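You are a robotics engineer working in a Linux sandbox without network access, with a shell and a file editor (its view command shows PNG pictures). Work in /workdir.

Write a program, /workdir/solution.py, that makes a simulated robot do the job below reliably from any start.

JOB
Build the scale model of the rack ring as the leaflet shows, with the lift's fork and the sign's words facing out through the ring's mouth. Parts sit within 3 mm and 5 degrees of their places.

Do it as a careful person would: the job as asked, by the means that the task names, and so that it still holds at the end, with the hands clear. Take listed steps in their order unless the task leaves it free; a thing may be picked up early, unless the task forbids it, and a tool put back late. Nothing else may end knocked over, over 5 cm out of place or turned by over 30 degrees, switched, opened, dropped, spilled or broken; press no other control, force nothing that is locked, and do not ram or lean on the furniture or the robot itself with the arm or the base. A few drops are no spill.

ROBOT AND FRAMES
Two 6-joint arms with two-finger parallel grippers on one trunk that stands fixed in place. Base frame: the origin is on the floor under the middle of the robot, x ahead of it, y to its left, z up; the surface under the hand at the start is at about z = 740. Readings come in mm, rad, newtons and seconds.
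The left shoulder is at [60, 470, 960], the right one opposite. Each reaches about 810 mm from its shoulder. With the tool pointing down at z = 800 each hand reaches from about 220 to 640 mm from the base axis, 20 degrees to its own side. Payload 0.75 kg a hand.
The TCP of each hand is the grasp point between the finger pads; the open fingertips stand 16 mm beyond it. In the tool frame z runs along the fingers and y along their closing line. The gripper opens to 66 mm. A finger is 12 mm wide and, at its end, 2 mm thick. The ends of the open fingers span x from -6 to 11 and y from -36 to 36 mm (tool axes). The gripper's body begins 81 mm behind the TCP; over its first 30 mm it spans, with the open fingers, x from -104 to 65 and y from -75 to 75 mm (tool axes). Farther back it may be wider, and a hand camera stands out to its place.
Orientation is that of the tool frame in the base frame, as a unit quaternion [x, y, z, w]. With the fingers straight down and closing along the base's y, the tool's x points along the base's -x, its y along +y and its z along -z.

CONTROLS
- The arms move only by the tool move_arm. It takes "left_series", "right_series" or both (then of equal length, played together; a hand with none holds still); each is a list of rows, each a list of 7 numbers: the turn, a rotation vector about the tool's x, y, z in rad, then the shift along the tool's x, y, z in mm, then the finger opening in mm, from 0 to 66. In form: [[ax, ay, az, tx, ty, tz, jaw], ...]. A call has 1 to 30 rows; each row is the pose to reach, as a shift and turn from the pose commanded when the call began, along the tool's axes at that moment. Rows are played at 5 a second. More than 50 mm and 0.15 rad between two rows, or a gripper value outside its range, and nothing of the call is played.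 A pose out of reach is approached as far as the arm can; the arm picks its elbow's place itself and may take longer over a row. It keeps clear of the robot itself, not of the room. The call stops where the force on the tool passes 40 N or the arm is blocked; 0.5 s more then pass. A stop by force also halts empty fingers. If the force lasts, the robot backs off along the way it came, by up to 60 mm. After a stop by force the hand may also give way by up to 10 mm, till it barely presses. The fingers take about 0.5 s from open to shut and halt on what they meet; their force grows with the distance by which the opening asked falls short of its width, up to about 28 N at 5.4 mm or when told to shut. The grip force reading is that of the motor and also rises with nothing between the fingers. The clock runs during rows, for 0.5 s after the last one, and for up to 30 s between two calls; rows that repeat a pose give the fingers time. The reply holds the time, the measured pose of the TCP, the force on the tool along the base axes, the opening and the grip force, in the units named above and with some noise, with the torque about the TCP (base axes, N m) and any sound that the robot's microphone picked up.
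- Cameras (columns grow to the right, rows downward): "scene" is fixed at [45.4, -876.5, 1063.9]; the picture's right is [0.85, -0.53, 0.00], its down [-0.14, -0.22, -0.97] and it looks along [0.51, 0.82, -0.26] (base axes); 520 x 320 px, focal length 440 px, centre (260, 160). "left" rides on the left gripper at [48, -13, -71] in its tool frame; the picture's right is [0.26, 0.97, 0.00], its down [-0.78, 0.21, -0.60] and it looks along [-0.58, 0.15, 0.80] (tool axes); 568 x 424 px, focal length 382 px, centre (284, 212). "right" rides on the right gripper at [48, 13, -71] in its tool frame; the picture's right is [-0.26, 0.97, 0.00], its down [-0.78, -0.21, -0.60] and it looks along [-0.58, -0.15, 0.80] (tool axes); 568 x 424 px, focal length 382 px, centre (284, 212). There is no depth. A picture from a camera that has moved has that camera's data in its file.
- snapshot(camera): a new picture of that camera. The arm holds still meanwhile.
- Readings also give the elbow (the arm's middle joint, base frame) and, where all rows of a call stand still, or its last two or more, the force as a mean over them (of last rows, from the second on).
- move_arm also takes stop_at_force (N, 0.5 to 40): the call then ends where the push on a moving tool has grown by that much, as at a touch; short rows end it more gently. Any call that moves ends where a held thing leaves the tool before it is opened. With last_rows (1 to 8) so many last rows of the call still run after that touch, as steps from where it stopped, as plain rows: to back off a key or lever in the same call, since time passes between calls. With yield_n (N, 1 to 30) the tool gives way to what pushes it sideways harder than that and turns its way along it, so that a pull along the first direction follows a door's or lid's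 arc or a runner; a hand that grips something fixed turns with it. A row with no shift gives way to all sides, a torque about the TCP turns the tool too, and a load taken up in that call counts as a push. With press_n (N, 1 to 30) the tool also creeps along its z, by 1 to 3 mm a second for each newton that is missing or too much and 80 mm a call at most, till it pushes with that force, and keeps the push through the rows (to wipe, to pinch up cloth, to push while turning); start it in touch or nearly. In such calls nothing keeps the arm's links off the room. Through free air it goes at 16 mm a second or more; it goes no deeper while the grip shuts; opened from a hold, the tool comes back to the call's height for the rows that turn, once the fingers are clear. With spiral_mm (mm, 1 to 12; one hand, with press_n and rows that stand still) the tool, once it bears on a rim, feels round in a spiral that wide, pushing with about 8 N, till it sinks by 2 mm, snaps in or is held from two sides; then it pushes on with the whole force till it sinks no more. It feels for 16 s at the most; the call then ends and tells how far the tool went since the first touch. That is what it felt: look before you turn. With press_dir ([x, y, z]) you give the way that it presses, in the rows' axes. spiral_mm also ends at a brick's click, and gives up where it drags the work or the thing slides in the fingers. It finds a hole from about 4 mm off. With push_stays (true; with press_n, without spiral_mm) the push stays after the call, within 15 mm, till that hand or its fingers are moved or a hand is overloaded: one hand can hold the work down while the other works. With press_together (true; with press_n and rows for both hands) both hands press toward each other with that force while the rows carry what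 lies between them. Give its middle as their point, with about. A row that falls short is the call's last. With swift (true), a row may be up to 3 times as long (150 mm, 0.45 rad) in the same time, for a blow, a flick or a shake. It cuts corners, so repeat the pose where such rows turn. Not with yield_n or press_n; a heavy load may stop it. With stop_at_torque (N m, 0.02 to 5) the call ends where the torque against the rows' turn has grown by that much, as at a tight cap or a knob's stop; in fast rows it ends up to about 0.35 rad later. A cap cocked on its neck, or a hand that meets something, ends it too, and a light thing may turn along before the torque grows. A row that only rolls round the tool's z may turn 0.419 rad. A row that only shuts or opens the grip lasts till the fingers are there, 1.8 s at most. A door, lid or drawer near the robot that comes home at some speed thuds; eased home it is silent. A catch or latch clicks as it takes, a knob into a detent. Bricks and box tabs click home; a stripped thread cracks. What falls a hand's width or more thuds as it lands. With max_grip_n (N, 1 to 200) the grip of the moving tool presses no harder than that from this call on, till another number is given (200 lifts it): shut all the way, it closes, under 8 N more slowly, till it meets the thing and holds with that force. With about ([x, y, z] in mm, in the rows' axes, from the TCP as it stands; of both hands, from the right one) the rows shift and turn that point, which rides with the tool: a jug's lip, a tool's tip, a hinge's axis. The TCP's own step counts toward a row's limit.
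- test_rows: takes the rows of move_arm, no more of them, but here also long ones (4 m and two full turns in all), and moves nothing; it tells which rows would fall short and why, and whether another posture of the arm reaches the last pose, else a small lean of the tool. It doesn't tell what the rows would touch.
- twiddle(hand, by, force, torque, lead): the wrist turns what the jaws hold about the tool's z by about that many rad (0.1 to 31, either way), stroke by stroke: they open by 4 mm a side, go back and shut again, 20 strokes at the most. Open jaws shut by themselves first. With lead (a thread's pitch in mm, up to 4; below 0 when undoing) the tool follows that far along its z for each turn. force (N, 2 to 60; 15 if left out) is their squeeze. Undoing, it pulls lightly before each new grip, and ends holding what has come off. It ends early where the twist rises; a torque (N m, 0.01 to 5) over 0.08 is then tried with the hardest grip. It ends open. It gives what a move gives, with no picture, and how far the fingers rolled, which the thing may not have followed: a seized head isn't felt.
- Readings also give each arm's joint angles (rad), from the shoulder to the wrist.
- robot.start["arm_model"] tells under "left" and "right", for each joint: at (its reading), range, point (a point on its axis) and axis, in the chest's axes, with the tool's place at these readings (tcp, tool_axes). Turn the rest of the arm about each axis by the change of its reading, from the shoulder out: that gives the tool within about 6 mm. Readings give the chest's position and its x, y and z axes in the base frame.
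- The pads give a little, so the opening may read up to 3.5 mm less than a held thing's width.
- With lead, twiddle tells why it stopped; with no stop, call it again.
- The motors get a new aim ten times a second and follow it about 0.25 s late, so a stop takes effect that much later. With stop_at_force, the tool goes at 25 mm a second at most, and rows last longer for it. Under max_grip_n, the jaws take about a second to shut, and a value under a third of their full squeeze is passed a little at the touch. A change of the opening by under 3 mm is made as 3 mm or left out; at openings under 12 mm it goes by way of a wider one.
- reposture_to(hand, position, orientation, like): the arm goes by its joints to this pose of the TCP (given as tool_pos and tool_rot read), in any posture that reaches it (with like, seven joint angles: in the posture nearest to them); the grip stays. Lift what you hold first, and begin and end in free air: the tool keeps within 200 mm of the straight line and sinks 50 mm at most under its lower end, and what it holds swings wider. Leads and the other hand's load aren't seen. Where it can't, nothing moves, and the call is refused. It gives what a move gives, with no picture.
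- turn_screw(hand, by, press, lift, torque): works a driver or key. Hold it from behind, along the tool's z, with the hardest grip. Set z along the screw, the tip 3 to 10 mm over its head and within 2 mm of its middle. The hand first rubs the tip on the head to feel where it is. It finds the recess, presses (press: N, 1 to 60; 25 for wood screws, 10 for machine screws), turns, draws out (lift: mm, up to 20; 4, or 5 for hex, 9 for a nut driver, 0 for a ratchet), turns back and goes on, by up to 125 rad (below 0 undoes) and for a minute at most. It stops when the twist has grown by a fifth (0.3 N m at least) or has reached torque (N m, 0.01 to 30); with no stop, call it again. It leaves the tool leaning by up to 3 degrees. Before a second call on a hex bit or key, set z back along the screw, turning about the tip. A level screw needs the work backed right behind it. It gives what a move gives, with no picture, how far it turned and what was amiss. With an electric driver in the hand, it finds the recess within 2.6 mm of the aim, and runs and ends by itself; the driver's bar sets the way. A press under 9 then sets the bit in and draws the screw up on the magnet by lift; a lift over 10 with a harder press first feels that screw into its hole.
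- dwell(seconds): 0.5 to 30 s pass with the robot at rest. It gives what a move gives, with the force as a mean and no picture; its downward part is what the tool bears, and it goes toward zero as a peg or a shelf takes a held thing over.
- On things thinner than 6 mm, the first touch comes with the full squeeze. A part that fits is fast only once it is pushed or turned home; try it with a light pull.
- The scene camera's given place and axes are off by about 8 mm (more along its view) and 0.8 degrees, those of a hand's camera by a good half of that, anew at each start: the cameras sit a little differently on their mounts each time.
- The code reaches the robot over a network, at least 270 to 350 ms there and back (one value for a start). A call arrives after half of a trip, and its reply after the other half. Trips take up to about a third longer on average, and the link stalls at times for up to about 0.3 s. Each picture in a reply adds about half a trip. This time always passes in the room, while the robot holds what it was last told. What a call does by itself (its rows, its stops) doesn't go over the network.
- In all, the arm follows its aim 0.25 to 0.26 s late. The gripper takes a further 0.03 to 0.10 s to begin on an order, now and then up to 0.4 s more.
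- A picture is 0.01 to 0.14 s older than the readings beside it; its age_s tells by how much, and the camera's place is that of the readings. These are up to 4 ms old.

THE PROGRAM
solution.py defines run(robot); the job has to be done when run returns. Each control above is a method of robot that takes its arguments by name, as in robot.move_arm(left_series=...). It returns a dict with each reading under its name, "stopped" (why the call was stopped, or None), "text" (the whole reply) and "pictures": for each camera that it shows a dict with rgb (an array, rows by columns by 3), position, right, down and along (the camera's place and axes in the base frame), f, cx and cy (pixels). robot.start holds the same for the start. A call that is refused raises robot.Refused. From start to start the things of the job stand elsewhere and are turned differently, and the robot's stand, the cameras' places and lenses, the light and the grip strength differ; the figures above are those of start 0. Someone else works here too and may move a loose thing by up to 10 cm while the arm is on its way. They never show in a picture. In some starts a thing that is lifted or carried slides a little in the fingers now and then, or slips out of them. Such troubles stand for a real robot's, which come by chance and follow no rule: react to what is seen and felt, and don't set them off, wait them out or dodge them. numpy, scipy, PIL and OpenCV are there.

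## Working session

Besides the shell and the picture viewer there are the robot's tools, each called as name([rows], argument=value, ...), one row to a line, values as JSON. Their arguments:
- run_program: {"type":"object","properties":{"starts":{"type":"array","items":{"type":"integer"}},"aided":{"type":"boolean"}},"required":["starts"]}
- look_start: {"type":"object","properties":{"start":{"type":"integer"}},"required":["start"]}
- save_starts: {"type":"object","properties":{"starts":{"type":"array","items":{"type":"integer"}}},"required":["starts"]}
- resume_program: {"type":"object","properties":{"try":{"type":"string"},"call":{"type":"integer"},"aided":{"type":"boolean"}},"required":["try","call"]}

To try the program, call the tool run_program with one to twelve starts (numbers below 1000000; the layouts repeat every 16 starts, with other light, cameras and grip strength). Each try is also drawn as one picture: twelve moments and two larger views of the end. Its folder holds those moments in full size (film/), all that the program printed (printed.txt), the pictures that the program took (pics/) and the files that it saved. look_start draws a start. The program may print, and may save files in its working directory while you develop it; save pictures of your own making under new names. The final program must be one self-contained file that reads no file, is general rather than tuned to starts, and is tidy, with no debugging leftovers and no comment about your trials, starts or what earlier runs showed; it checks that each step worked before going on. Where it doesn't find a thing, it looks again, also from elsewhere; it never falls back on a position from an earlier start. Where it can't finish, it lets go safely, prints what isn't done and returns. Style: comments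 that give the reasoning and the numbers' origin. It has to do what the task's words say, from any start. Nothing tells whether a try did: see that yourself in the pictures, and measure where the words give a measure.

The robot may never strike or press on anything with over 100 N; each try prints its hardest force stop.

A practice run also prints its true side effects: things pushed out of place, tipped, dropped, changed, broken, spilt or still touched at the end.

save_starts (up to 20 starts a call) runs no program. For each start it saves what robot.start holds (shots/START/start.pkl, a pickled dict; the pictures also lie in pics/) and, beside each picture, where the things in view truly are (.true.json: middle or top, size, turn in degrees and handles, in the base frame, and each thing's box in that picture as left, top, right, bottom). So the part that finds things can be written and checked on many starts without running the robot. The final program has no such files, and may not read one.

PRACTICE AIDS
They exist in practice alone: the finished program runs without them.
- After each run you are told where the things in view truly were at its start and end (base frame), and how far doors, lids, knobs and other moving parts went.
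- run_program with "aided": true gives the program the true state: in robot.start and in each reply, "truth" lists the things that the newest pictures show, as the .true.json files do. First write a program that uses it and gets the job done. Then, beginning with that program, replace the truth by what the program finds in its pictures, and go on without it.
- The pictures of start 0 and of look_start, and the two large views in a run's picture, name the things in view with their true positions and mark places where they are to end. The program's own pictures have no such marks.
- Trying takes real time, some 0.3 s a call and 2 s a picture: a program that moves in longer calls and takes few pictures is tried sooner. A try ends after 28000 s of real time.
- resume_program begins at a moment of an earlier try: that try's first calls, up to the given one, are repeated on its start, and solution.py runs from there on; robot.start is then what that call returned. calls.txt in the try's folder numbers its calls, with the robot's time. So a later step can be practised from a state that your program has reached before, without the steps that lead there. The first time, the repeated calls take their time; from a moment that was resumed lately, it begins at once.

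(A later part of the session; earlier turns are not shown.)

run_program(starts=[4,6,9,13], aided=true)

```text
start 4: the program ran to its end; ended at 469 s after 267 calls; force stops 0; side effects: ring fork is still touched; picture: runs/016_start4/film.png
truly, at the start (base frame, mm): model board middle [432.0, -91.0, 750.0], turned -84.0 degrees; red footed rack section middle [574.0, 293.0, 800.0], turned -20.0 degrees; rack section middle [291.0, 316.0, 794.0], turned 28.0 degrees; rack section middle [408.0, 160.0, 794.0], turned -95.0 degrees; rack section middle [561.0, 129.0, 794.0], turned -20.0 degrees; green footed rack section middle [574.0, -486.0, 800.0], turned -31.0 degrees; model pedestal middle [272.0, -334.0, 753.0], turned 11.0 degrees; model lift mast middle [457.0, -330.0, 788.0], turned -90.0 degrees; model lift fork middle [580.0, -370.0, 749.0], turned 43.0 degrees; model bin middle [302.0, -402.0, 748.0], turned -11.0 degrees; model tie beam middle [453.0, -522.0, 744.0], turned -70.0 degrees; model sign middle [519.0, -330.0, 760.0], turned -90.0 degrees
truly, at the end (base frame, mm): model board middle [432.0, -91.0, 750.0], turned -84.0 degrees; red footed rack section middle [574.0, 293.0, 800.0], turned -20.0 degrees; rack section middle [291.0, 316.0, 794.0], turned 28.0 degrees; rack section middle [408.0, 160.0, 794.0], turned -95.0 degrees; rack section middle [561.0, 129.0, 794.0], turned -20.0 degrees; green footed rack section middle [574.0, -486.0, 800.0], turned -31.0 degrees; model pedestal middle [433.0, -91.0, 765.0], turned -175.0 degrees; model lift mast middle [381.0, -95.0, 771.0], turned -88.0 degrees; model lift fork middle [305.0, -400.0, 993.0], turned -91.0 degrees; model bin middle [302.0,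 -402.0, 748.0], turned -11.0 degrees; model tie beam middle [453.0, -522.0, 744.0], turned -70.0 degrees; model sign middle [519.0, -330.0, 760.0], turned -90.0 degrees
fork: not as expected: mast
fork: not as expected: mast
fork: not as expected: mast
fork: not as expected: mast
fork: not as expected: mast
fork: not as expected: mast
fork: not as expected: mast
fork: not as expected: mast
Gave up: the place 'fork' couldn't be filled. Not done: fork, bin, right, back, left, red, green, tie beam, sign.

start 6: the program ran to its end; ended at 421 s after 199 calls; force stops 0; side effects: ring fork is still touched; picture: runs/016_start6/film.png
truly, at the start (base frame, mm): model board middle [416.0, 24.0, 750.0], turned -94.0 degrees; red footed rack section middle [365.0, 425.0, 800.0], turned -22.0 degrees; rack section middle [275.0, 298.0, 794.0], turned 146.0 degrees; rack section middle [412.0, 287.0, 794.0], turned 90.0 degrees; rack section middle [559.0, 307.0, 794.0], turned 8.0 degrees; green footed rack section middle [600.0, -355.0, 800.0], turned 149.0 degrees; model pedestal middle [354.0, -180.0, 753.0], turned -91.0 degrees; model lift mast middle [457.0, -230.0, 788.0], turned -90.0 degrees; model lift fork middle [328.0, -447.0, 749.0], turned 146.0 degrees; model bin middle [580.0, -157.0, 748.0], turned 84.0 degrees; model tie beam middle [430.0, -383.0, 744.0], turned 116.0 degrees; model sign middle [519.0, -230.0, 760.0], turned -90.0 degrees
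truly, at the end (base frame, mm): model board middle [416.0, 24.0, 750.0], turned -94.0 degrees; red footed rack section middle [365.0, 425.0, 800.0], turned -22.0 degrees; rack section middle [275.0, 298.0, 794.0], turned 146.0 degrees; rack section middle [412.0, 287.0, 794.0], turned 90.0 degrees; rack section middle [559.0, 307.0, 794.0], turned 8.0 degrees; green footed rack section middle [600.0, -355.0, 800.0], turned 149.0 degrees; model pedestal middle [416.0, 24.0, 765.0], turned 176.0 degrees; model lift mast middle [416.0, 24.0, 807.0], turned -93.0 degrees; model lift fork middle [394.0, 26.0, 810.0], turned -93.0 degrees; model bin middle [580.0, -157.0, 748.0], turned 84.0 degrees; model tie beam middle [430.0, -383.0, 744.0], turned 116.0 degrees; model sign middle [519.0, -230.0, 760.0], turned -90.0 degrees; leaflet middle [744.0, -16.0, 873.0], turned -91.0 degrees
pedestal: the pedestal isn't where it was
fork: not as expected: mast
fork: no clear way for the right arm
fork: no clear way for the right arm
fork: no clear way for the right arm
fork: no clear way for the right arm
fork: no clear way for the right arm
fork: no clear way for the right arm
fork: no clear way for the right arm
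Gave up: the place 'fork' couldn't be filled. Not done: fork, bin, right, back, left, red, green, tie beam, sign.
Traceback (most recent call last):
  File "solution.py", line 2119, in run
    _run(Tap(robot))
    ~~~~^^^^^^^^^^^^
  File "solution.py", line 2024, in run
    builder.park(arm)
    ~~~~~~~~~~~~^^^^^
  File "solution.py", line 1292, in park
    self.travel(arm, self.home(arm), may_park=False)
    ~~~~~~~~~~~^^^^^^^^^^^^^^^^^^^^^^^^^^^^^^^^^^^^^
  File "solution.py", line 2063, in g
    r = f(self, *a, **k)
  File "solution.py", line 1286, in travel
    raise NoWay(f"no clear way for the {arm.side} arm")
<run_path>.NoWay: no clear way for the right arm

start 9: the program ran to its end; ended at 380 s after 173 calls; force stops 0; side effects: none; picture: runs/016_start9/film.png
truly, at the start (base frame, mm): model board middle [443.0, -12.0, 750.0], turned -90.0 degrees; red footed rack section middle [324.0, 468.0, 800.0], turned -155.0 degrees; rack section middle [269.0, 215.0, 794.0], turned 133.0 degrees; rack section middle [387.0, 261.0, 794.0], turned -93.0 degrees; rack section middle [534.0, 312.0, 794.0], turned -72.0 degrees; green footed rack section middle [573.0, -426.0, 800.0], turned 59.0 degrees; model pedestal middle [320.0, -291.0, 753.0], turned 176.0 degrees; model lift mast middle [457.0, -230.0, 788.0], turned -90.0 degrees; model lift fork middle [608.0, -295.0, 749.0], turned 145.0 degrees; model bin middle [311.0, -198.0, 748.0], turned -121.0 degrees; model tie beam middle [367.0, -445.0, 744.0], turned 71.0 degrees; model sign middle [519.0, -230.0, 760.0], turned -90.0 degrees; leaflet middle [705.0, 24.0, 873.0], turned -92.0 degrees
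truly, at the end (base frame, mm): model board middle [443.0, -12.0, 750.0], turned -90.0 degrees; red footed rack section middle [324.0, 468.0, 800.0], turned -155.0 degrees; rack section middle [269.0, 215.0, 794.0], turned 133.0 degrees; rack section middle [387.0, 261.0, 794.0], turned -93.0 degrees; rack section middle [534.0, 312.0, 794.0], turned -72.0 degrees; green footed rack section middle [573.0, -426.0, 800.0], turned 59.0 degrees; model pedestal middle [444.0, -12.0, 765.0], turned 0.0 degrees; model lift mast middle [444.0, -11.0, 807.0], turned -90.0 degrees; model lift fork middle [689.0, -351.0, 749.0], turned 134.0 degrees; model bin middle [311.0, -198.0, 748.0], turned -121.0 degrees; model tie beam middle [367.0, -445.0, 744.0], turned 71.0 degrees; model sign middle [519.0, -230.0, 760.0], turned -90.0 degrees
fork: the fingers didn't close on the fork
fork: the fork isn't where it was
fork: no clear way for the right arm
fork: no clear way for the right arm
fork: no clear way for the right arm
fork: no clear way for the right arm
fork: no clear way for the right arm
fork: no clear way for the right arm
Gave up: the place 'fork' couldn't be filled. Not done: fork, bin, right, back, left, red, green, tie beam, sign.

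start 13: the program ran to its end; ended at 514 s after 287 calls; force stops 0; side effects: ring fork is still touched; picture: runs/016_start13/film.png
truly, at the start (base frame, mm): model board middle [453.0, -14.0, 750.0], turned -95.0 degrees; red footed rack section middle [436.0, 440.0, 800.0], turned -163.0 degrees; rack section middle [302.0, 361.0, 794.0], turned 68.0 degrees; rack section middle [416.0, 271.0, 794.0], turned -97.0 degrees; rack section middle [557.0, 229.0, 794.0], turned 22.0 degrees; green footed rack section middle [640.0, -381.0, 800.0], turned -35.0 degrees; model pedestal middle [446.0, -289.0, 753.0], turned 169.0 degrees; model lift mast middle [507.0, -230.0, 788.0], turned -90.0 degrees; model lift fork middle [362.0, -205.0, 749.0], turned 111.0 degrees; model bin middle [264.0, -94.0, 748.0], turned 177.0 degrees; model tie beam middle [374.0, -419.0, 744.0], turned -88.0 degrees; model sign middle [569.0, -230.0, 760.0], turned -90.0 degrees
truly, at the end (base frame, mm): model board middle [453.0, -13.0, 750.0], turned -95.0 degrees; red footed rack section middle [436.0, 440.0, 800.0], turned -163.0 degrees; rack section middle [302.0, 361.0, 794.0], turned 68.0 degrees; rack section middle [416.0, 271.0, 794.0], turned -97.0 degrees; rack section middle [557.0, 229.0, 794.0], turned 22.0 degrees; green footed rack section middle [640.0, -381.0, 800.0], turned -35.0 degrees; model pedestal middle [454.0, -14.0, 765.0], turned 86.0 degrees; model lift mast middle [403.0, -11.0, 772.0], turned -2.0 degrees; model lift fork middle [355.0, -396.0, 1008.0], turned 90.0 degrees; model bin middle [264.0, -94.0, 748.0], turned 177.0 degrees; model tie beam middle [374.0, -419.0, 744.0], turned -88.0 degrees; model sign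 middle [569.0, -230.0, 760.0], turned -90.0 degrees
fork: not as expected: mast
fork: not as expected: mast
fork: not as expected: mast
fork: not as expected: mast
fork: not as expected: mast
fork: not as expected: mast
fork: not as expected: mast
fork: not as expected: mast
Gave up: the place 'fork' couldn't be filled. Not done: fork, bin, right, back, left, red, green, tie beam, sign.
```

```bash
cd /workdir && head -150 runs/016_start4/log.txt | cut -c1-260
```

```text
[3 9s]   travel right to [ 330.79 -399.44 1011.02] miss [ 0.05 -0.2  -0.3   0.79  0.06  1.02] width 66.0
[4 11s]   travel left to [ 258.02  -10.62 1014.39] miss [-0.11 -0.25  0.16 -0.52 -1.    0.62] width 66.0
[6 17s]   travel left to [301.06  -4.89 949.79] miss [ 0.14 -0.05  0.11 -0.04  1.44 -1.59] width 66.0
[9 30s]   travel left to [295.94 -57.44 947.86] miss [ 0.13 -0.01 -0.17 -0.79 -1.02  0.31] width 66.0
[11 34s]   travel left to [ 276.75 -159.16  944.92] miss [-0.06 -0.09  0.11 -0.87  0.86  1.54] width 66.0
[13 39s]   travel left to [465.05  15.36 933.17] miss [ 0.09  0.21  0.42  1.16  1.69 -3.4 ] width 66.0
[15 44s]   travel left to [326.41 -15.98 942.18] miss [-0.04  0.05 -0.3  -0.5  -0.49  1.08] width 66.0
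[18 56s]   travel left to [375.01 -85.46 940.02] miss [-0.31  0.18  0.34  1.17  0.16  0.76] width 66.0
[20 63s]   travel left to [ 328.89  399.08 1011.23] miss [-0.12 -0.28  0.14 -1.11 -0.42  1.23] width 66.0
[21 66s]   travel right to [374.33 -52.65 929.48] miss [-0.26  0.22  0.31 -1.43 -0.49  0.44] width 66.0
[23 73s]   travel right to [ 264.66 -129.74  942.48] miss [-0.02  0.07  0.05  0.17 -0.14 -1.21] width 66.0
[26 85s]   travel right to [ 338.43 -146.51  950.59] miss [ 0.21  0.06  0.04 -0.32 -1.28 -0.08] width 66.0
[28 90s]   travel right to [430.74 -88.08 931.55] miss [-0.18 -0.07 -0.04  0.42 -0.95 -0.43] width 66.0
[30 94s]   travel right to [301.89 -52.97 972.04] miss [ 0.07 -0.03  0.26  0.3   0.67  0.82] width 66.0
[32 98s]   travel right to [ 399.92 -141.    989.55] miss [ 0.11 -0.04  0.22 -0.78  0.19 -0.44] width 66.0
[35 111s]   travel right to [336.73  63.43 947.83] miss [ 0.28 -0.01 -0.13 -1.08 -0.09  0.48] width 66.0
[37 116s]   travel right to [ 520.28   -8.02 1042.43] miss [-0.08  0.44  0.06  0.19 -0.42 -3.31] width 66.0
[39 121s]   travel left to [484.23 176.11 956.27] miss [ 0.03  0.02 -0.12  0.32 -0.5   0.32] width 66.0
[41 126s]   travel left to [ 330.1   399.98 1010.38] miss [ 0.08 -0.14 -0.13  0.1   0.48  0.38] width 66.0
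[42 132s]   travel right to [ 516.98 -513.07 1045.23] miss [ 0.05  0.02  0.04 -0.3   0.62 -0.39] width 66.0
[44 136s]   travel right to [ 384.88 -393.72 1022.77] miss [ 0.47 -0.37  0.11  1.22  0.62  0.64] width 66.0
[46 140s]   travel right to [ 538.83 -307.18  961.93] miss [-0.01  0.3  -0.   -0.06  0.51 -1.71] width 66.0
[48 144s]   travel right to [ 286.33 -379.11 1072.38] miss [ 0.17 -0.35  0.09 -0.32  0.1   0.99] width 66.0
[50 150s]   travel right to [ 210.06  134.02 1073.12] miss [ 0.36 -0.28  0.3  -0.69  2.42  0.23] width 66.0
[53 159s]   travel right to [ 331.02 -399.49 1011.33] miss [ 0.3  -0.3  -0.02  1.02  0.01  1.33] width 66.0
[54 162s]   travel left to [ 514.99  399.74 1057.12] miss [ 0.03  0.06 -0.06  0.01  0.67 -0.83] width 66.0
[56 166s]   travel left to [ 487.45  403.07 1046.6 ] miss [ 0.   -0.04 -0.1   0.24  0.63 -0.24] width 66.0
[58 170s]   travel left to [ 480.08  555.69 1034.38] miss [ 0.08  0.39 -0.35  0.17  0.32 -2.59] width 66.0
[60 176s]   travel left to [ 527.66  464.9  1021.77] miss [-0.11  0.12 -0.08  0.2  -0.36 -0.15] width 66.0
[62 180s]   travel left to [427.89 240.53 966.07] miss [-0.17 -0.08 -0.04  0.39 -1.4  -1.24] width 66.0
[63 180s]   found board [429.72 -90.24 740.  ] -84
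[63 180s]   found leaflet [ 744.31 -147.42  740.01] -94
[63 180s]   found holder [ 454.6  -329.51  739.74] -89
[63 180s]   found pedestal [ 270.82 -333.01  739.38] 11
[63 180s]   found mast [ 455.79 -329.51  744.79] -90
[63 180s]   found fork [ 579.04 -369.16  739.43] 43
[63 180s]   found bin [ 300.68 -401.37  740.04] 170
[63 180s]   found red-footed rack section [569.57 295.36 740.49] -19
[63 180s]   found green-footed rack section [ 572.59 -483.43  740.14] -31
[63 180s]   found plain rack section 1 [404.41 160.96 740.33] -95
[63 180s]   found plain rack section 2 [556.94 130.87 740.23] -19
[63 180s]   found plain rack section 3 [286.13 316.52 741.21] 29
[63 180s]   found tie beam [ 452.87 -521.04  739.85] 111
[63 180s]   found sign [ 516.96 -328.71  744.17] 90
[63 180s] ======== FILL pedestal
[63 180s] PICK pedestal right cost 0.0 lean 8 at [ 270.82 -333.01  739.38] spot None
[64 202s]   travel right to [ 268.89 -329.25  821.05] miss [-0.41  0.27  0.02 -1.07 -1.26 -1.84] width 41.9
[65 202s] m1  pedestal 157/0.86 [ 0.01 -0.23 -0.37  0.22 -0.09  0.85]
[66 204s]   glide miss [-0.23  0.28  0.29 -1.33 -0.11 -1.02]
[67 205s]   glide miss [-0.22  0.35  0.39 -0.79 -1.1  -0.91]
[68 206s]    slide [ 0.79  1.1  -2.09] -> [-0.85 -0.67 -2.69] F [-0.6, 0.6, 1.1] z 768.6
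[69 207s]    slide [1.63 1.77 0.  ] -> [-0.22 -0.78 -1.4 ] F [-1.9, -0.8, 2.1] z 767.2
[70 208s]    slide [1.85 2.55 0.  ] -> [ 1.43  1.01 -0.55] F [-2.5, -2.4, 2.4] z 766.7
[71 209s]    slide [0.42 1.54 0.  ] -> [0.53 0.21 0.36] F [-1.7, -2.5, 0.8] z 767.0
[72 212s]   grip [36 30 24  0  0] width 28.5 force 31.7 moved [ 0.    0.12  0.24 -0.03  0.23 -0.08]
[73 214s]   glide miss [-0.2  -0.1  -0.11 -0.26 -1.1   0.84]
[74 214s] m2  pedestal 199/0.76 [-0.1   0.37 -0.13 -0.27  0.27  0.44]
[74 214s] INSERT pedestal pedestal
[76 225s]   travel right to [427.81 -87.04 813.62] miss [ 0.05 -0.06  0.38 -1.53 -0.23  0.34] width 28.5
[77 225s] m3  pedestal 199/0.74 [ 0.3  -0.07 -0.02 -0.   -0.22  0.31]
[78 225s] m4  board 132/0.87 [-0.11  0.14  0.1  -0.03 -0.66  0.2 ] | pedestal 199/0.73 [-0.12 -0.01 -0.01  0.01 -0.   -0.06]
[79 228s]   glide miss [ 0.14 -0.27  0.43  1.14  2.09  0.32]
[80 228s] m5  board 103/0.87 [ 0.01 -0.14 -0.15 -0.02  0.16  0.3 ] | pedestal 199/0.74 [ 0.07 -0.   -0.05  0.01  0.05 -0.06]
[81 229s]    slide [-1.1  -1.64 -0.  ] -> [0.91 1.08 0.14] F [0.3, 0.9, 0.8] z 765.6
[82 230s]    slide [-1.9 -2.6 -0. ] -> [-2.71 -2.35 -4.62] F [3.5, 4.0, -0.4] z 761.0
[83 231s]    slide [ 0.42 -0.69 -0.  ] -> [ 0.27 -1.21 -0.52] F [3.2, 2.9, -1.0] z 760.5
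[84 232s]    slide [ 0.22  0.29 -1.5 ] -> [ 0.19 -0.27 -0.08] F [1.2, 2.4, -1.0] z 760.4
[85 233s]    slide [ 0.07  0.52 -0.  ] -> [0. 0. 0.] F [1.4, 2.2, -0.3] z 760.4
[86 234s]    slide [ 0.07  0.52 -0.  ] -> [ 0.09  0.02 -0.09] F [-0.9, -0.3, 0.1] z 760.3
[87 235s]    slide [-0.01  0.49 -0.  ] -> [0.08 0.   0.08] F [-0.4, 0.0, -0.4] z 760.4
[88 236s]    slide [-0.08  0.49 -0.  ] -> [0.08 0.   0.08] F [-0.3, -0.8, -0.4] z 760.5
[89 237s]    slide [-0.14  0.48 -0.  ] -> [-0.28 -0.21  0.06] F [-3.8, -2.7, -0.7] z 760.5
[90 238s]    slide [ 0.11  0.68 -0.  ] -> [0.16 0.16 0.32] F [-4.7, -4.2, 0.1] z 760.8
[91 240s]    slide [-0.02  0.54 -0.  ] -> [0.16 0.08 0.25] F [-3.8, -4.4, -0.8] z 761.1
[92 240s]    slide [-0.16  0.47 -0.  ] -> [0.43 0.44 0.5 ] F [-4.5, -4.6, 0.9] z 761.6
[93 242s]    slide [-0.53  0.1  -0.  ] -> [ 0.09  0.17 -0.04] F [-1.7, -2.3, -0.2] z 761.5
[94 242s]    slide [-0.6  -0.04 -0.  ] -> [-0.01 -0.02  0.17] F [-1.6, -2.7, 0.3] z 761.7
[95 244s]    slide [-0.58 -0.02 -0.  ] -> [ 0.13  0.15 -0.05] F [0.5, 0.4, -1.1] z 761.6
[96 245s]    slide [-0.69 -0.15 -0.  ] -> [-0.08  0.08  0.  ] F [0.3, 0.2, 0.1] z 761.6
[97 246s]    slide [-0.63 -0.21 -0.  ] -> [0.78 0.62 0.21] F [2.5, 2.0, -0.3] z 761.9
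[98 247s]    slide [-1.32 -0.77 -0.  ] -> [-1.74 -1.64 -2.44] F [4.2, 3.1, -1.0] z 759.4
[99 248s]    slide [ 0.15  0.63 -0.  ] -> [-0.23 -0.33 -0.41] F [1.3, 0.8, -1.0] z 759.0
[100 249s]    slide [ 0.33  0.92 -0.  ] -> [-0.28 -0.04 -0.01] F [-0.7, -2.2, -0.3] z 759.0
[101 250s]    slide [ 0.57  0.97 -0.  ] -> [-0.03 -0.02  0.14] F [-2.8, -2.3, -1.1] z 759.2
[102 251s]    slide [ 0.6   1.02 -0.  ] -> [0.6  1.64 2.28] F [-3.3, -3.9, -0.4] z 761.4
[103 252s]    slide [ 0.08 -0.33 -1.5 ] -> [0.14 0.24 0.3 ] F [-3.5, -4.1, 0.3] z 761.7
[104 253s]    slide [-0.02 -0.53 -1.5 ] -> [0.4  0.62 0.06] F [-2.3, -1.7, 1.0] z 761.8
[104 253s]   lowered to 9.274767375463739
[105 253s] m6  board 102/0.88 [-0.02  0.07 -0.03 -0.36  0.    0.03] | pedestal 199/0.76 [ 0.01 -0.06  0.1   0.02  0.01 -0.01]
[106 254s]   glide miss [-0.13  0.24  0.13 -1.29 -1.15 -2.64]
[107 256s]   glide miss [ 0.19 -0.48  0.11  1.97  0.93  3.74]
[108 256s] m7  board 104/0.88 [-0.07 -0.02  0.03 -0.02 -0.36  0.07] | pedestal 199/0.75 [ 0.07 -0.02  0.03 -0.   -0.02  0.05]
[109 257s]    slide [-1.78 -1.07 -0.  ] -> [0.71 1.55 0.07] F [2.9, 1.8, 0.8] z 769.4
[110 258s]    slide [-2.47 -2.41 -0.  ] -> [-2.73 -3.08 -4.79] F [4.7, 4.2, -0.3] z 764.6
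[111 259s]    slide [-0.17  0.17 -3.49] -> [ 0.27  0.68 -0.67] F [3.4, 2.2, -0.8] z 763.9
[112 260s]    slide [-0.45 -0.46 -2.81] -> [-0.61 -0.68 -1.99] F [2.9, 2.1, 0.6] z 761.9
[113 261s]    slide [ 0.02  0.07 -1.5 ] -> [ 0.35  0.4  -0.19] F [3.1, 1.0, 0.7] z 761.7
[114 262s]    slide [-0.31 -0.29 -1.5 ] -> [0.1  0.39 0.05] F [1.6, 1.5, 1.1] z 761.8
[115 263s]    slide [-0.39 -0.64 -0.  ] -> [-0.42 -0.44 -0.71] F [2.1, 1.5, -0.1] z 761.1
[116 264s]    slide [-0.05 -0.27 -1.5 ] -> [ 0.04  0.15 -0.72] F [2.1, 0.5, 0.7] z 760.3
[117 265s]    slide [-0.11 -0.43 -0.  ] -> [-0.54 -0.23 -1.07] F [3.5, 1.8, 0.7] z 759.3
[118 266s]    slide [ 0.32 -0.24 -1.5 ] -> [-0.01  0.07 -0.14] F [1.3, 0.6, 1.1] z 759.1
[119 267s]    slide [ 0.29 -0.31 -0.  ] -> [-0.01 -0.03 -0.14] F [1.6, 0.4, 1.5] z 759.0
[120 268s]    slide [ 0.3  -0.28 -0.  ] -> [ 0.1   0.1  -0.25] F [1.6, 2.5, 1.1] z 758.7
[121 269s]    slide [ 0.2  -0.38 -0.  ] -> [ 0.06 -0.02 -0.06] F [2.1, 2.0, 1.6] z 758.7
[122 270s]    slide [ 0.16 -0.36 -1.5 ] -> [ 0.12 -0.01 -0.01] F [0.0, 0.2, 1.8] z 758.7
[123 271s]    slide [ 0.03 -0.37 -1.5 ] -> [ 0.08 -0.11 -0.29] F [0.0, 0.4, 1.4] z 758.4
[124 272s]    slide [-0.05 -0.3  -1.5 ] -> [ 0.16 -0.07 -1.  ] F [1.5, 1.2, 2.2] z 757.4
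[125 273s]    slide [-0.   -0.   -4.75] -> [-0.05 -0.08 -4.03] F [1.9, 0.5, 3.1] z 753.3
[126 274s]    slide [-0.  -0.  -1.5] -> [-0.07  0.   -0.05] F [0.8, -0.3, 6.6] z 753.3
[127 276s]    slide [-0.  -0.  -1.5] -> [-0.04 -0.02 -0.08] F [-0.8, -1.7, 9.1] z 753.2
[128 277s]    slide [-0.  -0.  -1.5] -> [ 0.15 -0.02  0.04] F [-2.5, -1.8, 9.9] z 753.2
[129 278s]    slide [-0.  -0.  -1.5] -> [ 0.13  0.06 -0.14] F [-2.3, -3.2, 12.6] z 753.1
[129 278s]   lowered to 0.48379806909008494
[130 278s] m8  board 99/0.87 [ 0.06  0.01 -0.01  0.28  0.38 -0.22] | pedestal 199/0.77 [-0.08 -0.02 -0.03 -0.    0.03 -0.05]
[131 280s]   grip [27. 33. 42. 42.] width 41.9 force 0.1 moved [ 0.   -0.03 -0.04  0.42 -0.25  0.16]
[132 282s]   glide miss [-0.15  0.06  0.21 -0.08  0.31 -0.33]
[133 282s] m9  board 164/0.88 [ 0.07  0.2   0.12 -0.33  0.31 -0.63] | pedestal 164/0.84 [-0.71  1.28 -0.18 -0.56  0.19 -0.72]
[133 282s] SITS pedestal True [ 0.24  0.27 -0.21  0.04 -0.19  0.57]
[133 282s] ======== FILL mast
[133 282s] PICK mast right cost 0.0 lean 0 at [ 455.79 -329.51  744.79] spot None
[134 287s]   travel right to [ 459.95 -330.06  881.91] miss [-0.17 -0.11  0.28  0.42 -0.72  1.13] width 23.9
[135 287s] m10  mast 120/0.70 [ 0.16 -0.28  1.05 -0.24  0.82 -0.17]
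[136 290s]   glide miss [ 0.05  0.11  0.01  0.93 -0.2  -0.2 ]
[137 291s]   glide miss [-0.2   0.12 -0.05 -1.48 -0.14 -0.44]
[138 292s]    slide [ 1.48  0.14 -2.56] -> [-0.44 -0.32 -4.54] F [-0.5, -0.2, 2.2] z 823.6
[139 293s]    slide [1.92 0.46 0.  ] -> [-0.5  -0.11 -1.74] F [-3.5, -2.0, 1.8] z 821.9
[140 294s]    slide [2.42 0.57 0.  ] -> [ 1.72  0.58 -1.53] F [-4.4, -2.1, 0.8] z 820.4
[141 295s]    slide [ 0.7  -0.01  0.  ] -> [0.12 0.07 0.03] F [-4.6, -1.9, 0.2] z 820.4
[142 298s]   grip [18 12  6  0  0] width 10.8 force 33.1 moved [ 0.01 -0.25  0.08  1.02  0.24 -0.01]
[143 300s]   glide miss [-0.11  0.27  0.23 -0.52 -0.29 -1.44]
[144 300s] m11  mast 143/0.72 [-0.18  0.94 -0.5   0.41 -0.42 -0.91]
[144 300s] INSERT mast mast
[145 303s]   travel right to [431.85 -89.1  885.96] miss [-0.16  0.02  0.35 -0.27  0.72  0.48] width 10.8
[146 303s] m12  mast 142/0.69 [ 0.01 -0.08  0.04  0.1   0.02 -0.04]
[147 308s]   travel left to [333.27  65.88 851.77] miss [-0.06 -0.2  -0.01  0.46 -0.78  0.62] width 66.0
[150 308s] m13  board 201/0.87 483/0.73 [ 0.06 -0.1  -0.03 -0.3  -0.4   0.05] | pedestal 105/0.84 72/0.70 [-0.33  0.03  0.21 -0.24 -0.13 -0.65] | mast 143/0.68 83/0.55 [-0.04 -0.15  0.1   0.02 -0.01  0.31]
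[151 312s]   glide miss [ 0.38 -0.34  0.2  -0.46  1.14  0.98]
[153 312s] m14  board 152/0.88 467/0.71 [ 0.08 -0.02  0.01  0.51  0.83  0.63] | pedestal 112/0.79 69/0.69 [-0.15 -0.12  0.62  0.48  0.82  0.68] | mast 143/0.67 77/0.65 [-0.04  0.02  0.07 -0.03 -0.05 -0.03]
[154 314s]    slide [ 0.38 -0.56 -4.76] -> [ 0.84 -0.07 -4.36] F [-0.2, 0.9, 0.2] z 780.3
[155 315s]    slide [-0.25 -0.5  -1.5 ] -> [-0.07 -0.95 -1.98] F [-1.1, 0.7, 1.6] z 778.3
[156 316s]    slide [ 0.    0.52 -1.5 ] -> [ 0.12 -0.07 -1.22] F [-0.3, 1.0, 1.9] z 777.1
[157 317s]    slide [-0.05  0.6  -0.  ] -> [-0.17 -0.44 -1.56] F [-1.8, -1.9, 1.8] z 775.5
[158 318s]    slide [ 0.19  0.86 -5.  ] -> [ 0.33  0.44 -5.16] F [-2.4, -1.7, 1.0] z 770.4
[159 319s]    slide [ 0.03  0.46 -5.  ] -> [ 0.78  0.88 -3.69] F [0.0, 1.0, 2.2] z 766.7
[160 320s]    slide [-0.4  -0.05 -2.3 ] -> [-0.02 -0.05 -2.06] F [1.1, -0.7, 1.0] z 764.6
[161 321s]    slide [-0.45 -0.13 -1.5 ] -> [ 0.03  0.13 -1.52] F [1.6, 0.8, 2.0] z 763.1
[162 322s]    slide [-0.54 -0.24 -1.5 ] -> [ 0.03 -0.04 -0.26] F [2.1, 1.0, 7.0] z 762.8
[163 323s]    slide [-0.61 -0.25 -1.5 ] -> [-0.07  0.    0.2 ] F [2.5, 3.1, 9.2] z 763.0
[164 324s]    slide [-0.6  -0.29 -1.5 ] -> [ 0.04 -0.   -0.15] F [3.5, 2.2, 11.9] z 762.9
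```

View /workdir/runs/016_start4/film.png

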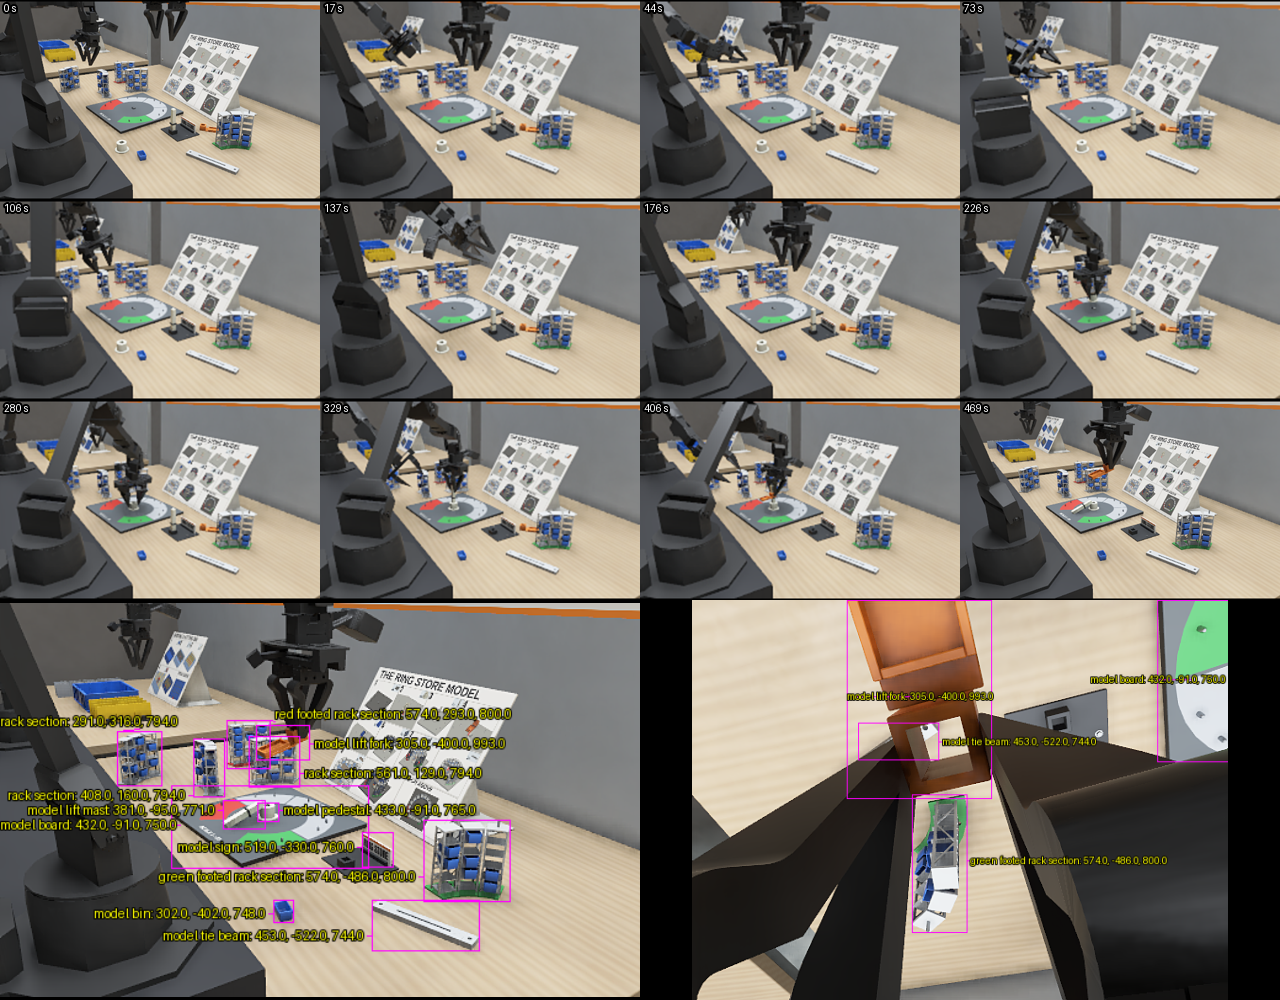

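```bash
cd /workdir && sed -n 151,235p runs/016_start4/log.txt | cut -c1-260
```

```text
[165 325s]    slide [-0.8  -0.44 -1.5 ] -> [-0.32 -0.26 -0.06] F [2.7, 2.0, 11.7] z 762.8
[165 325s]   lowered to -1.5701392486478198
[167 325s] m15  board 130/0.87 464/0.54 [ 0.09  0.02 -0.06  0.2  -0.   -0.29] | pedestal 127/0.82 61/0.41 [ 0.18 -0.16  0.05  0.57  0.07 -0.36] | mast 133/0.69 60/0.31 [-0.21 -0.06  0.01  0.01 -0.22  0.17]
[168 329s]   grip [ 9. 15. 24. 24.] width 24.2 force 0.1 moved [ 0.21 -0.22  0.05  0.56  0.94  0.11]
[169 331s]   glide miss [-0.39  0.39 -0.08  0.25  0.13 -1.74]
[171 331s] m16  board 253/0.88 465/0.51 [-0.08 -0.05 -0.02 -0.26  0.06 -0.1 ] | pedestal 91/0.78 62/0.41 [-0.33  0.06 -0.19 -0.23  0.06 -0.  ] | mast 118/0.74 94/0.20 [-0.23  0.28  0.43 -0.4   0.02  0.17]
[171 331s] SITS mast True [ 0.1   0.02  0.47 -0.59  0.68 -0.92]
[171 331s] ======== FILL fork
[171 331s] PICK fork right cost 0.7 lean 8 at [ 579.04 -369.16  739.43] spot None
[172 336s]   travel right to [ 573.12 -362.5   817.07] miss [ 0.21 -0.49 -0.13  1.06 -0.45  2.04] width 32.2
[173 336s] m17  fork 276/0.82 [-0.17 -0.04  0.07  0.27  1.23  1.3 ]
[174 338s]   glide miss [-0.15 -0.05 -0.04  0.57 -0.14 -0.63]
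[175 340s]   glide miss [-0.29 -0.04  0.   -0.38 -0.37 -1.04]
[176 341s]    slide [ 0.38  0.37 -1.96] -> [-0.87  0.18 -2.69] F [-1.1, 0.3, 1.9] z 761.0
[177 342s]    slide [1.25 0.19 0.  ] -> [-0.77  0.51 -1.99] F [-5.2, -1.8, 1.2] z 759.0
[178 343s]    slide [ 2.02 -0.32  0.  ] -> [ 0.36  0.35 -1.6 ] F [-6.8, -2.1, 1.4] z 757.4
[179 344s]    slide [ 1.66 -0.67  0.  ] -> [ 1.57  0.44 -0.15] F [-7.9, -0.5, 1.6] z 757.3
[180 346s]   grip [26 20 14  0  0] width 18.9 force 32.7 moved [-0.04  0.12 -0.08 -0.36 -0.23  0.21]
[181 348s]   glide miss [-0.16  0.55  0.11 -1.86 -0.68 -3.11]
[182 348s] m18  fork 250/0.81 [ 0.23  0.05 -0.05 -0.3   0.18  0.17]
[182 348s] INSERT fork fork
[184 360s]   travel right to [425.45 -89.52 897.82] miss [ 0.51 -0.04 -0.28 -0.02  1.2   1.2 ] width 18.9
[185 360s] m19  fork 256/0.78 [-0.3  -0.18 -0.14  0.1  -0.12  0.12]
[186 364s]   travel left to [319.1   45.78 881.04] miss [ 0.32 -0.12 -0.08  0.54  0.19 -1.18] width 66.0
[189 364s] m20  board 197/0.87 293/0.80 [-0.19 -0.12 -0.06  1.15 -0.35 -0.31] | mast 87/0.67 92/0.62 [-0.22 -0.12 -0.08  1.16 -0.37 -0.24] | fork 256/0.78 52/0.60 [ 0.17  0.02  0.05 -0.01  0.02 -0.01]
[190 368s]   glide miss [ 0.06 -0.35  0.08 -0.26  0.52  1.62]
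[192 368s] m21  board 169/0.87 295/0.67 [-0.12 -0.03  0.19 -0.73  0.12  0.63] | mast 56/0.76 93/0.55 [ 0.35  0.57 -0.02 -1.09  0.34  0.58] | fork 256/0.79 52/0.51 [ 0.01  0.01 -0.01 -0.   -0.   -0.01]
[193 370s]    slide [-0.04 -0.59 -5.56] -> [ 0.01 -0.5  -5.9 ] F [-0.4, 0.1, 2.4] z 852.5
[194 371s]    slide [-0.03 -0.19 -1.5 ] -> [-0.36 -0.62 -2.22] F [0.2, 0.7, 2.2] z 850.4
[195 372s]    slide [ 0.3   0.35 -1.5 ] -> [-0.06 -0.45 -2.39] F [-2.1, -1.7, 1.4] z 848.0
[196 373s]    slide [ 0.24  0.49 -5.  ] -> [ 1.22  1.55 -3.1 ] F [0.9, 1.0, 1.2] z 844.8
[197 374s]    slide [-0.46 -0.37 -5.  ] -> [ 0.04 -0.15 -4.88] F [0.3, 0.9, 1.5] z 840.0
[198 375s]    slide [-0.5  -0.29 -5.  ] -> [-0.47 -0.3  -5.05] F [1.2, 0.8, 1.3] z 834.9
[199 376s]    slide [-0.03 -0.02 -5.  ] -> [-0.47 -0.33 -4.45] F [1.1, 1.4, 2.6] z 830.5
[200 377s]    slide [-0.  0. -5.] -> [ 0.01 -0.02 -5.78] F [-0.1, 0.5, 1.7] z 824.7
[201 378s]    slide [-0.  0. -5.] -> [ 0.46  0.36 -4.58] F [1.7, 1.1, 1.7] z 820.1
[202 379s]    slide [-0.12 -0.04 -5.  ] -> [-0.73 -0.64 -5.39] F [0.4, 1.6, 1.5] z 814.7
[203 380s]    slide [ 0.  0. -5.] -> [ 0.02  0.13 -5.26] F [0.3, 1.4, 2.4] z 809.5
[204 381s]    slide [ 0.  0. -5.] -> [-0.22 -0.4  -5.03] F [1.4, 1.0, 2.1] z 804.5
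[205 382s]    slide [ 0.09  0.32 -3.03] -> [-0.19 -0.23 -2.92] F [-1.4, -1.4, 3.6] z 801.6
[206 383s]    slide [ 0.23  0.6  -1.5 ] -> [ 0.19 -0.03 -0.03] F [-3.5, -2.3, 4.4] z 801.5
[207 384s]    slide [ 0.12  0.61 -1.5 ] -> [ 0.23  0.25 -0.09] F [-4.3, -4.1, 7.0] z 801.4
[208 385s]    slide [-0.01  0.34 -1.5 ] -> [0.26 0.22 0.14] F [-5.1, -5.8, 8.8] z 801.6
[208 385s]   lowered to 0.14552420412337597
[210 385s] m22  board 91/0.88 250/0.18 [ 0.15 -0.13 -0.08  0.32 -0.03  0.09] | mast 127/0.78 27/0.09 [-0.02 -0.42  0.52  0.59 -0.13 -0.2 ] | fork 160/0.76 57/0.26 [ 0.31  0.16  0.05 -0.05  0.06 -0.02]
[211 389s]   grip [17. 23. 32. 32.] width 32.2 force 0.1 moved [ 0.05 -0.06  0.08  0.36  0.56  0.21]
[212 391s]   glide miss [-0.37  0.2  -0.09  0.04 -1.16 -1.75]
[214 391s] m23 AMISS ['mast'] board 189/0.77 252/0.12 [0. 0. 0. 0. 0. 0.] | mast 80/0.18 68/0.13 [0. 0. 0. 0. 0. 0.] | fork 212/0.46 72/0.20 [0. 0. 0. 0. 0. 0.]
[214 391s] PRINT fork: not as expected: mast
[214 391s] PICK fork right cost 1.5 lean 8 at [408.76 -92.83 801.54] spot None
[215 399s]   travel right to [442.77 -88.59 879.24] miss [-0.04  0.04 -0.16  0.07  0.37  2.09] width 32.2
[216 399s] m24  fork 145/0.54 [-0.97  1.89 -0.96 -1.02  0.82 -0.17]
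[217 401s]   glide miss [ 0.51 -0.39  0.08  1.46  0.62  2.66]
[218 403s]   glide miss [-0.07  0.1  -0.14  0.48  0.09 -0.76]
[219 404s]    slide [-0.48 -0.09 -2.24] -> [-0.15  0.27 -2.41] F [1.2, 0.8, 2.8] z 821.3
[220 406s]   grip [26 20 14  0  0] width 18.9 force 33.0 moved [-0.18  0.02  0.1  -0.4  -0.14  0.33]
[221 409s]   glide miss [-0.38  0.26 -0.11 -1.   -0.45 -3.48]
[222 410s]   glide miss [ 0.06 -0.18 -0.05 -0.03  0.58  2.8 ]
[223 410s] m25  fork 261/0.79 [-1.09 -6.76 -0.83 -1.12  0.04 -0.55]
[223 410s] INSERT fork fork
[224 413s]   travel right to [437.77 -90.22 901.  ] miss [ 0.25 -0.13  0.11 -0.12 -0.77  2.09] width 18.9
[225 413s] m26  fork 228/0.80 [ 0.02  0.23 -0.03 -0.08  0.01  0.17]
[226 416s]   travel left to [351.69  15.76 890.69] miss [-0.12 -0.21  0.15  0.04  0.36 -0.04] width 66.0
[229 416s] m27 AMISS ['mast'] board 276/0.64 380/0.64 [0. 0. 0. 0. 0. 0.] | mast 15/0.01 115/0.09 [0. 0. 0. 0. 0. 0.] | fork 228/0.79 72/0.54 [0. 0. 0. 0. 0. 0.]
[229 416s] PRINT fork: not as expected: mast
[229 416s] INSERT fork fork
[230 420s]   travel right to [439.77 -89.21 898.71] miss [ 0.16 -0.54  0.03  1.88  0.22 -0.15] width 18.9
[231 420s] m28  fork 262/0.80 [ 0.19 -0.02  0.13  0.01 -0.02 -0.02]
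[232 423s]   travel left to [322.67  -2.26 895.48] miss [-0.07  0.1  -0.31  0.03 -0.96 -1.17] width 66.0
[235 423s] m29 AMISS ['mast'] board 270/0.83 286/0.43 [0. 0. 0. 0. 0. 0.] | mast 14/0.20 111/0.06 [0. 0. 0. 0. 0. 0.] | fork 262/0.80 72/0.41 [ 0. -0. -0.  0.  0.  0.]
[235 423s] PRINT fork: not as expected: mast
[235 423s] INSERT fork fork
[236 427s]   travel right to [438.77 -88.63 897.09] miss [ 0.16 -0.18  0.1   0.88  0.79 -1.78] width 18.9
[237 427s] m30  fork 273/0.79 [ 0.11  0.05  0.08 -0.01 -0.02 -0.02]
[238 432s]   travel left to [406.16  72.47 977.66] miss [ 0.24 -0.34  0.14  0.11  0.45  1.19] width 66.0
[241 432s] m31 AMISS ['mast'] board 268/0.86 442/0.60 [0. 0. 0. 0. 0. 0.] | mast 14/0.68 62/0.10 [0. 0. 0. 0. 0. 0.] | fork 273/0.80 68/0.37 [0. 0. 0. 0. 0. 0.]
[241 432s] PRINT fork: not as expected: mast
[241 432s] INSERT fork fork
[242 435s]   travel right to [439.3  -88.36 902.64] miss [ 0.19 -0.33  0.16  1.41  1.04  3.73] width 18.9
[243 435s] m32  fork 239/0.79 [ 0.11  0.2   0.07 -0.02 -0.02  0.  ]
[244 439s]   travel left to [442.03  65.79 905.43] miss [ 0.12 -0.01 -0.07  0.36  1.65  0.51] width 66.0
[247 439s] m33 AMISS ['mast'] board 274/0.44 281/0.48 [0. 0. 0. 0. 0. 0.] | mast 14/0.54 92/0.09 [0. 0. 0. 0. 0. 0.] | fork 239/0.80 57/0.67 [ 0.  0. -0.  0.  0.  0.]
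[247 439s] PRINT fork: not as expected: mast
[247 439s] INSERT fork fork
[248 442s]   travel right to [439.41 -89.27 898.9 ] miss [-0.04 -0.38  0.08  1.56  0.11 -0.1 ] width 18.9
```

```bash
cd /workdir && grep -n "FILL fork" runs/016_start6/log.txt; awk '/FILL fork/{f=1} f' runs/016_start6/log.txt | head -50 | cut -c1-260; echo; awk '/FILL fork/{f=1} f' runs/016_start9/log.txt | grep -v "travel" | head -30 | cut -c1-260
```

```text
132:[159 357s] ======== FILL fork
[159 357s] ======== FILL fork
[159 357s] PICK fork right cost 1.2 lean 23 at [ 329.32 -448.46  740.2 ] spot None
[160 364s]   travel right to [ 333.15 -443.68  813.36] miss [ 0.08 -0.03 -0.15  0.22 -0.14  1.88] width 31.8
[161 364s] m16  fork 278/0.85 [-0.64 -0.01 -0.08  0.33  0.58  0.67]
[162 367s]   glide miss [ 0.21  0.32  0.24 -2.17  0.23 -1.13]
[163 368s]   glide miss [-0.12  0.35  0.21 -1.15  0.92 -1.22]
[164 369s]    slide [ 1.15 -0.92 -1.78] -> [-0.45 -1.87 -1.72] F [-1.5, 0.4, 1.6] z 761.4
[165 370s]    slide [ 1.6   0.95 -0.05] -> [-0.07 -0.06 -0.01] F [-1.0, -0.2, 1.1] z 761.4
[166 371s]    slide [ 1.67  1.01 -0.04] -> [-0.73 -0.26 -0.29] F [-2.7, -0.9, 1.6] z 761.1
[167 372s]    slide [2.4  1.28 0.  ] -> [ 2.87  0.93 -0.46] F [-2.5, -0.6, 1.8] z 760.7
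[168 375s]   grip [26 20 14  0  0] width 18.8 force 33.4 moved [-0.15  0.25 -0.24 -0.71 -0.21  0.32]
[169 377s]   glide miss [ 0.03 -0.18 -0.08  0.77 -0.15  1.  ]
[170 377s] m17  fork 244/0.84 [ 0.32  0.03 -0.5  -0.11 -0.08  0.05]
[170 377s] INSERT fork fork
[171 382s]   travel left to [ 328.89  397.26 1009.77] miss [ 0.1   0.09 -0.09 -1.11 -2.24 -0.23] width 66.0
[172 388s]   travel right to [404.66  24.03 901.71] miss [-0.04  0.11 -0.18 -1.31 -0.56  1.77] width 18.8
[173 388s] m18  fork 245/0.84 [-0.12 -0.03  0.06 -0.08 -0.06 -0.05]
[174 392s]   travel left to [341.82 172.85 956.57] miss [ 0.07  0.05  0.09 -0.12 -0.58 -0.73] width 66.0
[177 392s] m19  board 260/0.87 468/0.51 [-0.11  0.01  0.05 -0.19 -1.72 -0.11] | mast 8/0.75 80/0.55 [ 2.04  0.03 -0.22 -0.06 -0.33 -0.83] | fork 244/0.83 75/0.52 [ 0.14  0.15  0.06 -0.07  0.06 -0.2 ]
[178 396s]   glide miss [-0.1   0.03  0.1  -0.11  0.06  0.78]
[180 396s] m20  board 244/0.87 438/0.34 [ 0.05  0.02 -0.07 -0.01  0.98  0.65] | mast 2/0.04 75/0.53 [0.15 0.07 0.57 0.08 0.98 0.59] | fork 243/0.82 71/0.34 [-0.06  0.01  0.04 -0.01 -0.03 -0.02]
[181 399s]    slide [ 0.25  0.58 -4.67] -> [-0.13 -0.7  -4.95] F [0.6, 1.3, 1.4] z 852.9
[182 400s]    slide [ 0.35  1.15 -0.  ] -> [-0.38 -1.23 -5.22] F [-4.6, -7.4, -0.2] z 847.7
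[183 401s]    slide [ 0.77  2.4  -5.  ] -> [ 1.1   2.24 -5.38] F [-5.2, -8.6, 0.2] z 842.4
[184 402s]    slide [-0.06  0.23 -5.  ] -> [ 1.3   2.04 -1.66] F [1.5, 1.5, 1.6] z 840.6
[185 403s]    slide [-1.21 -1.15 -5.  ] -> [ 0.13  0.05 -4.17] F [1.2, 1.9, 1.0] z 836.5
[186 404s]    slide [-1.38 -1.26 -5.  ] -> [-1.69 -2.74 -9.46] F [2.0, 4.0, 0.1] z 827.1
[187 405s]    slide [ 0.    0.82 -5.  ] -> [ 0.08  0.1  -3.12] F [-2.4, -4.6, 0.6] z 823.9
[188 406s]    slide [-0.04  0.74 -5.  ] -> [ 0.02  0.06 -6.32] F [-4.2, -7.0, 0.6] z 817.6
[189 408s]    slide [-0.05  0.76 -5.  ] -> [ 0.4   0.66 -3.99] F [-2.8, -5.9, 0.4] z 813.6
[190 409s]    slide [-0.18  0.21 -5.  ] -> [ 0.94  2.18 -1.5 ] F [1.5, 1.4, 1.2] z 812.1
[191 410s]    slide [-1.22 -1.44 -5.  ] -> [-1.01 -2.03 -6.3 ] F [1.4, 1.2, 1.5] z 805.8
[192 411s]    slide [-0.    0.   -4.08] -> [-0.4  -0.21 -3.6 ] F [-1.6, -2.5, 1.4] z 802.2
[193 412s]    slide [-0.01  0.06 -1.5 ] -> [ 0.34  1.02 -0.34] F [0.5, 1.0, 2.0] z 801.8
[194 413s]    slide [-0.16 -0.19 -1.5 ] -> [ 0.14  0.33 -0.37] F [1.7, 4.8, 7.8] z 801.4
[195 414s]    slide [-0.  -0.  -1.5] -> [-0.1   0.17  0.02] F [2.6, 4.5, 7.3] z 801.3
[196 415s]    slide [-0.  -0.  -1.5] -> [ 0.06  0.25 -0.03] F [1.1, 4.0, 8.8] z 801.3
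[196 415s]   lowered to -0.1749481170289755
[198 415s] m21 AMISS ['mast'] board 105/0.87 393/0.15 [0. 0. 0. 0. 0. 0.] | mast 77/0.35 13/0.25 [0. 0. 0. 0. 0. 0.] | fork 199/0.82 54/0.34 [0. 0. 0. 0. 0. 0.]
[198 415s] PRINT fork: not as expected: mast
[198 415s] INSERT fork fork
[199 421s]   travel left to [ 329.46  400.32 1010.85] miss [-0.05 -0.24 -0.11 -0.54  0.82  0.85] width 66.0
[199 421s] PRINT fork: no clear way for the right arm
[199 421s] INSERT fork fork
[199 421s] PRINT fork: no clear way for the right arm
[199 421s] INSERT fork fork
[199 421s] PRINT fork: no clear way for the right arm
[199 421s] INSERT fork fork
[199 421s] PRINT fork: no clear way for the right arm
[199 421s] INSERT fork fork

[141 306s] ======== FILL fork
[141 306s] PICK fork right cost 2.2 lean 8 at [ 605.93 -301.85  739.27] spot None
[143 312s] m15  fork 183/0.81 [ 0.7  -0.79  0.45  0.15  1.03  0.56]
[144 314s]   glide miss [-0.13  0.42 -0.05 -2.04  0.56 -3.52]
[145 316s]   glide miss [ 0.15 -0.31 -0.14  0.64 -0.19  2.58]
[146 317s]    slide [-0.64  0.19 -5.58] -> [-0.56 -0.2  -6.56] F [0.2, 0.1, 2.1] z 760.5
[147 318s]    slide [-0.08  0.39  0.  ] -> [-0.11 -0.08 -0.31] F [0.9, 1.2, 1.5] z 760.2
[148 319s]    slide [0.03 0.48 0.  ] -> [-0.48 -0.27 -1.16] F [-4.2, -1.0, 1.3] z 759.0
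[149 320s]    slide [0.51 0.75 0.  ] -> [-0.02 -0.08 -0.15] F [-3.7, -0.9, 2.6] z 758.9
[150 322s]   grip [26 20 14  0  0] width 0.0 force 25.1 moved [ 0.17  0.05 -0.09 -0.19  0.58  0.06]
[151 324s]   grip [17. 23. 32. 32.] width 32.0 force 0.1 moved [ 0.17  0.09 -0.07 -0.52  0.33 -0.72]
[152 326s]   glide miss [-0.02  0.27  0.03 -1.15 -0.43 -2.31]
[152 326s] PRINT fork: the fingers didn't close on the fork
[152 326s] PICK fork right cost 2.1 lean 8 at [ 606.08 -300.83  739.83] spot None
[154 328s] m16 AMISS ['fork'] fork 204/0.00 [0. 0. 0. 0. 0. 0.]
[154 328s] PRINT fork: the fork isn't where it was
[172 371s] PICK fork right cost 4.8 lean 45 at [ 687.37 -358.88  739.49] spot None
[173 380s] PRINT fork: no clear way for the right arm
[173 380s] PICK fork right cost 4.8 lean 45 at [ 687.37 -358.88  739.49] spot None
[173 380s] PRINT fork: no clear way for the right arm
[173 380s] PICK fork right cost 4.8 lean 45 at [ 687.37 -358.88  739.49] spot None
[173 380s] PRINT fork: no clear way for the right arm
[173 380s] PICK fork right cost 4.8 lean 45 at [ 687.37 -358.88  739.49] spot None
[173 380s] PRINT fork: no clear way for the right arm
[173 380s] PICK fork right cost 4.8 lean 45 at [ 687.37 -358.88  739.49] spot None
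[173 380s] PRINT fork: no clear way for the right arm
[173 380s] PICK fork right cost 4.8 lean 45 at [ 687.37 -358.88  739.49] spot None
[173 380s] PRINT fork: no clear way for the right arm
[173 380s] PRINT Gave up: the place 'fork' couldn't be filled. Not done: fork, bin, right, back, left, red, green, tie beam, sign.
[173 380s] END real 276 s 60 pictures
```

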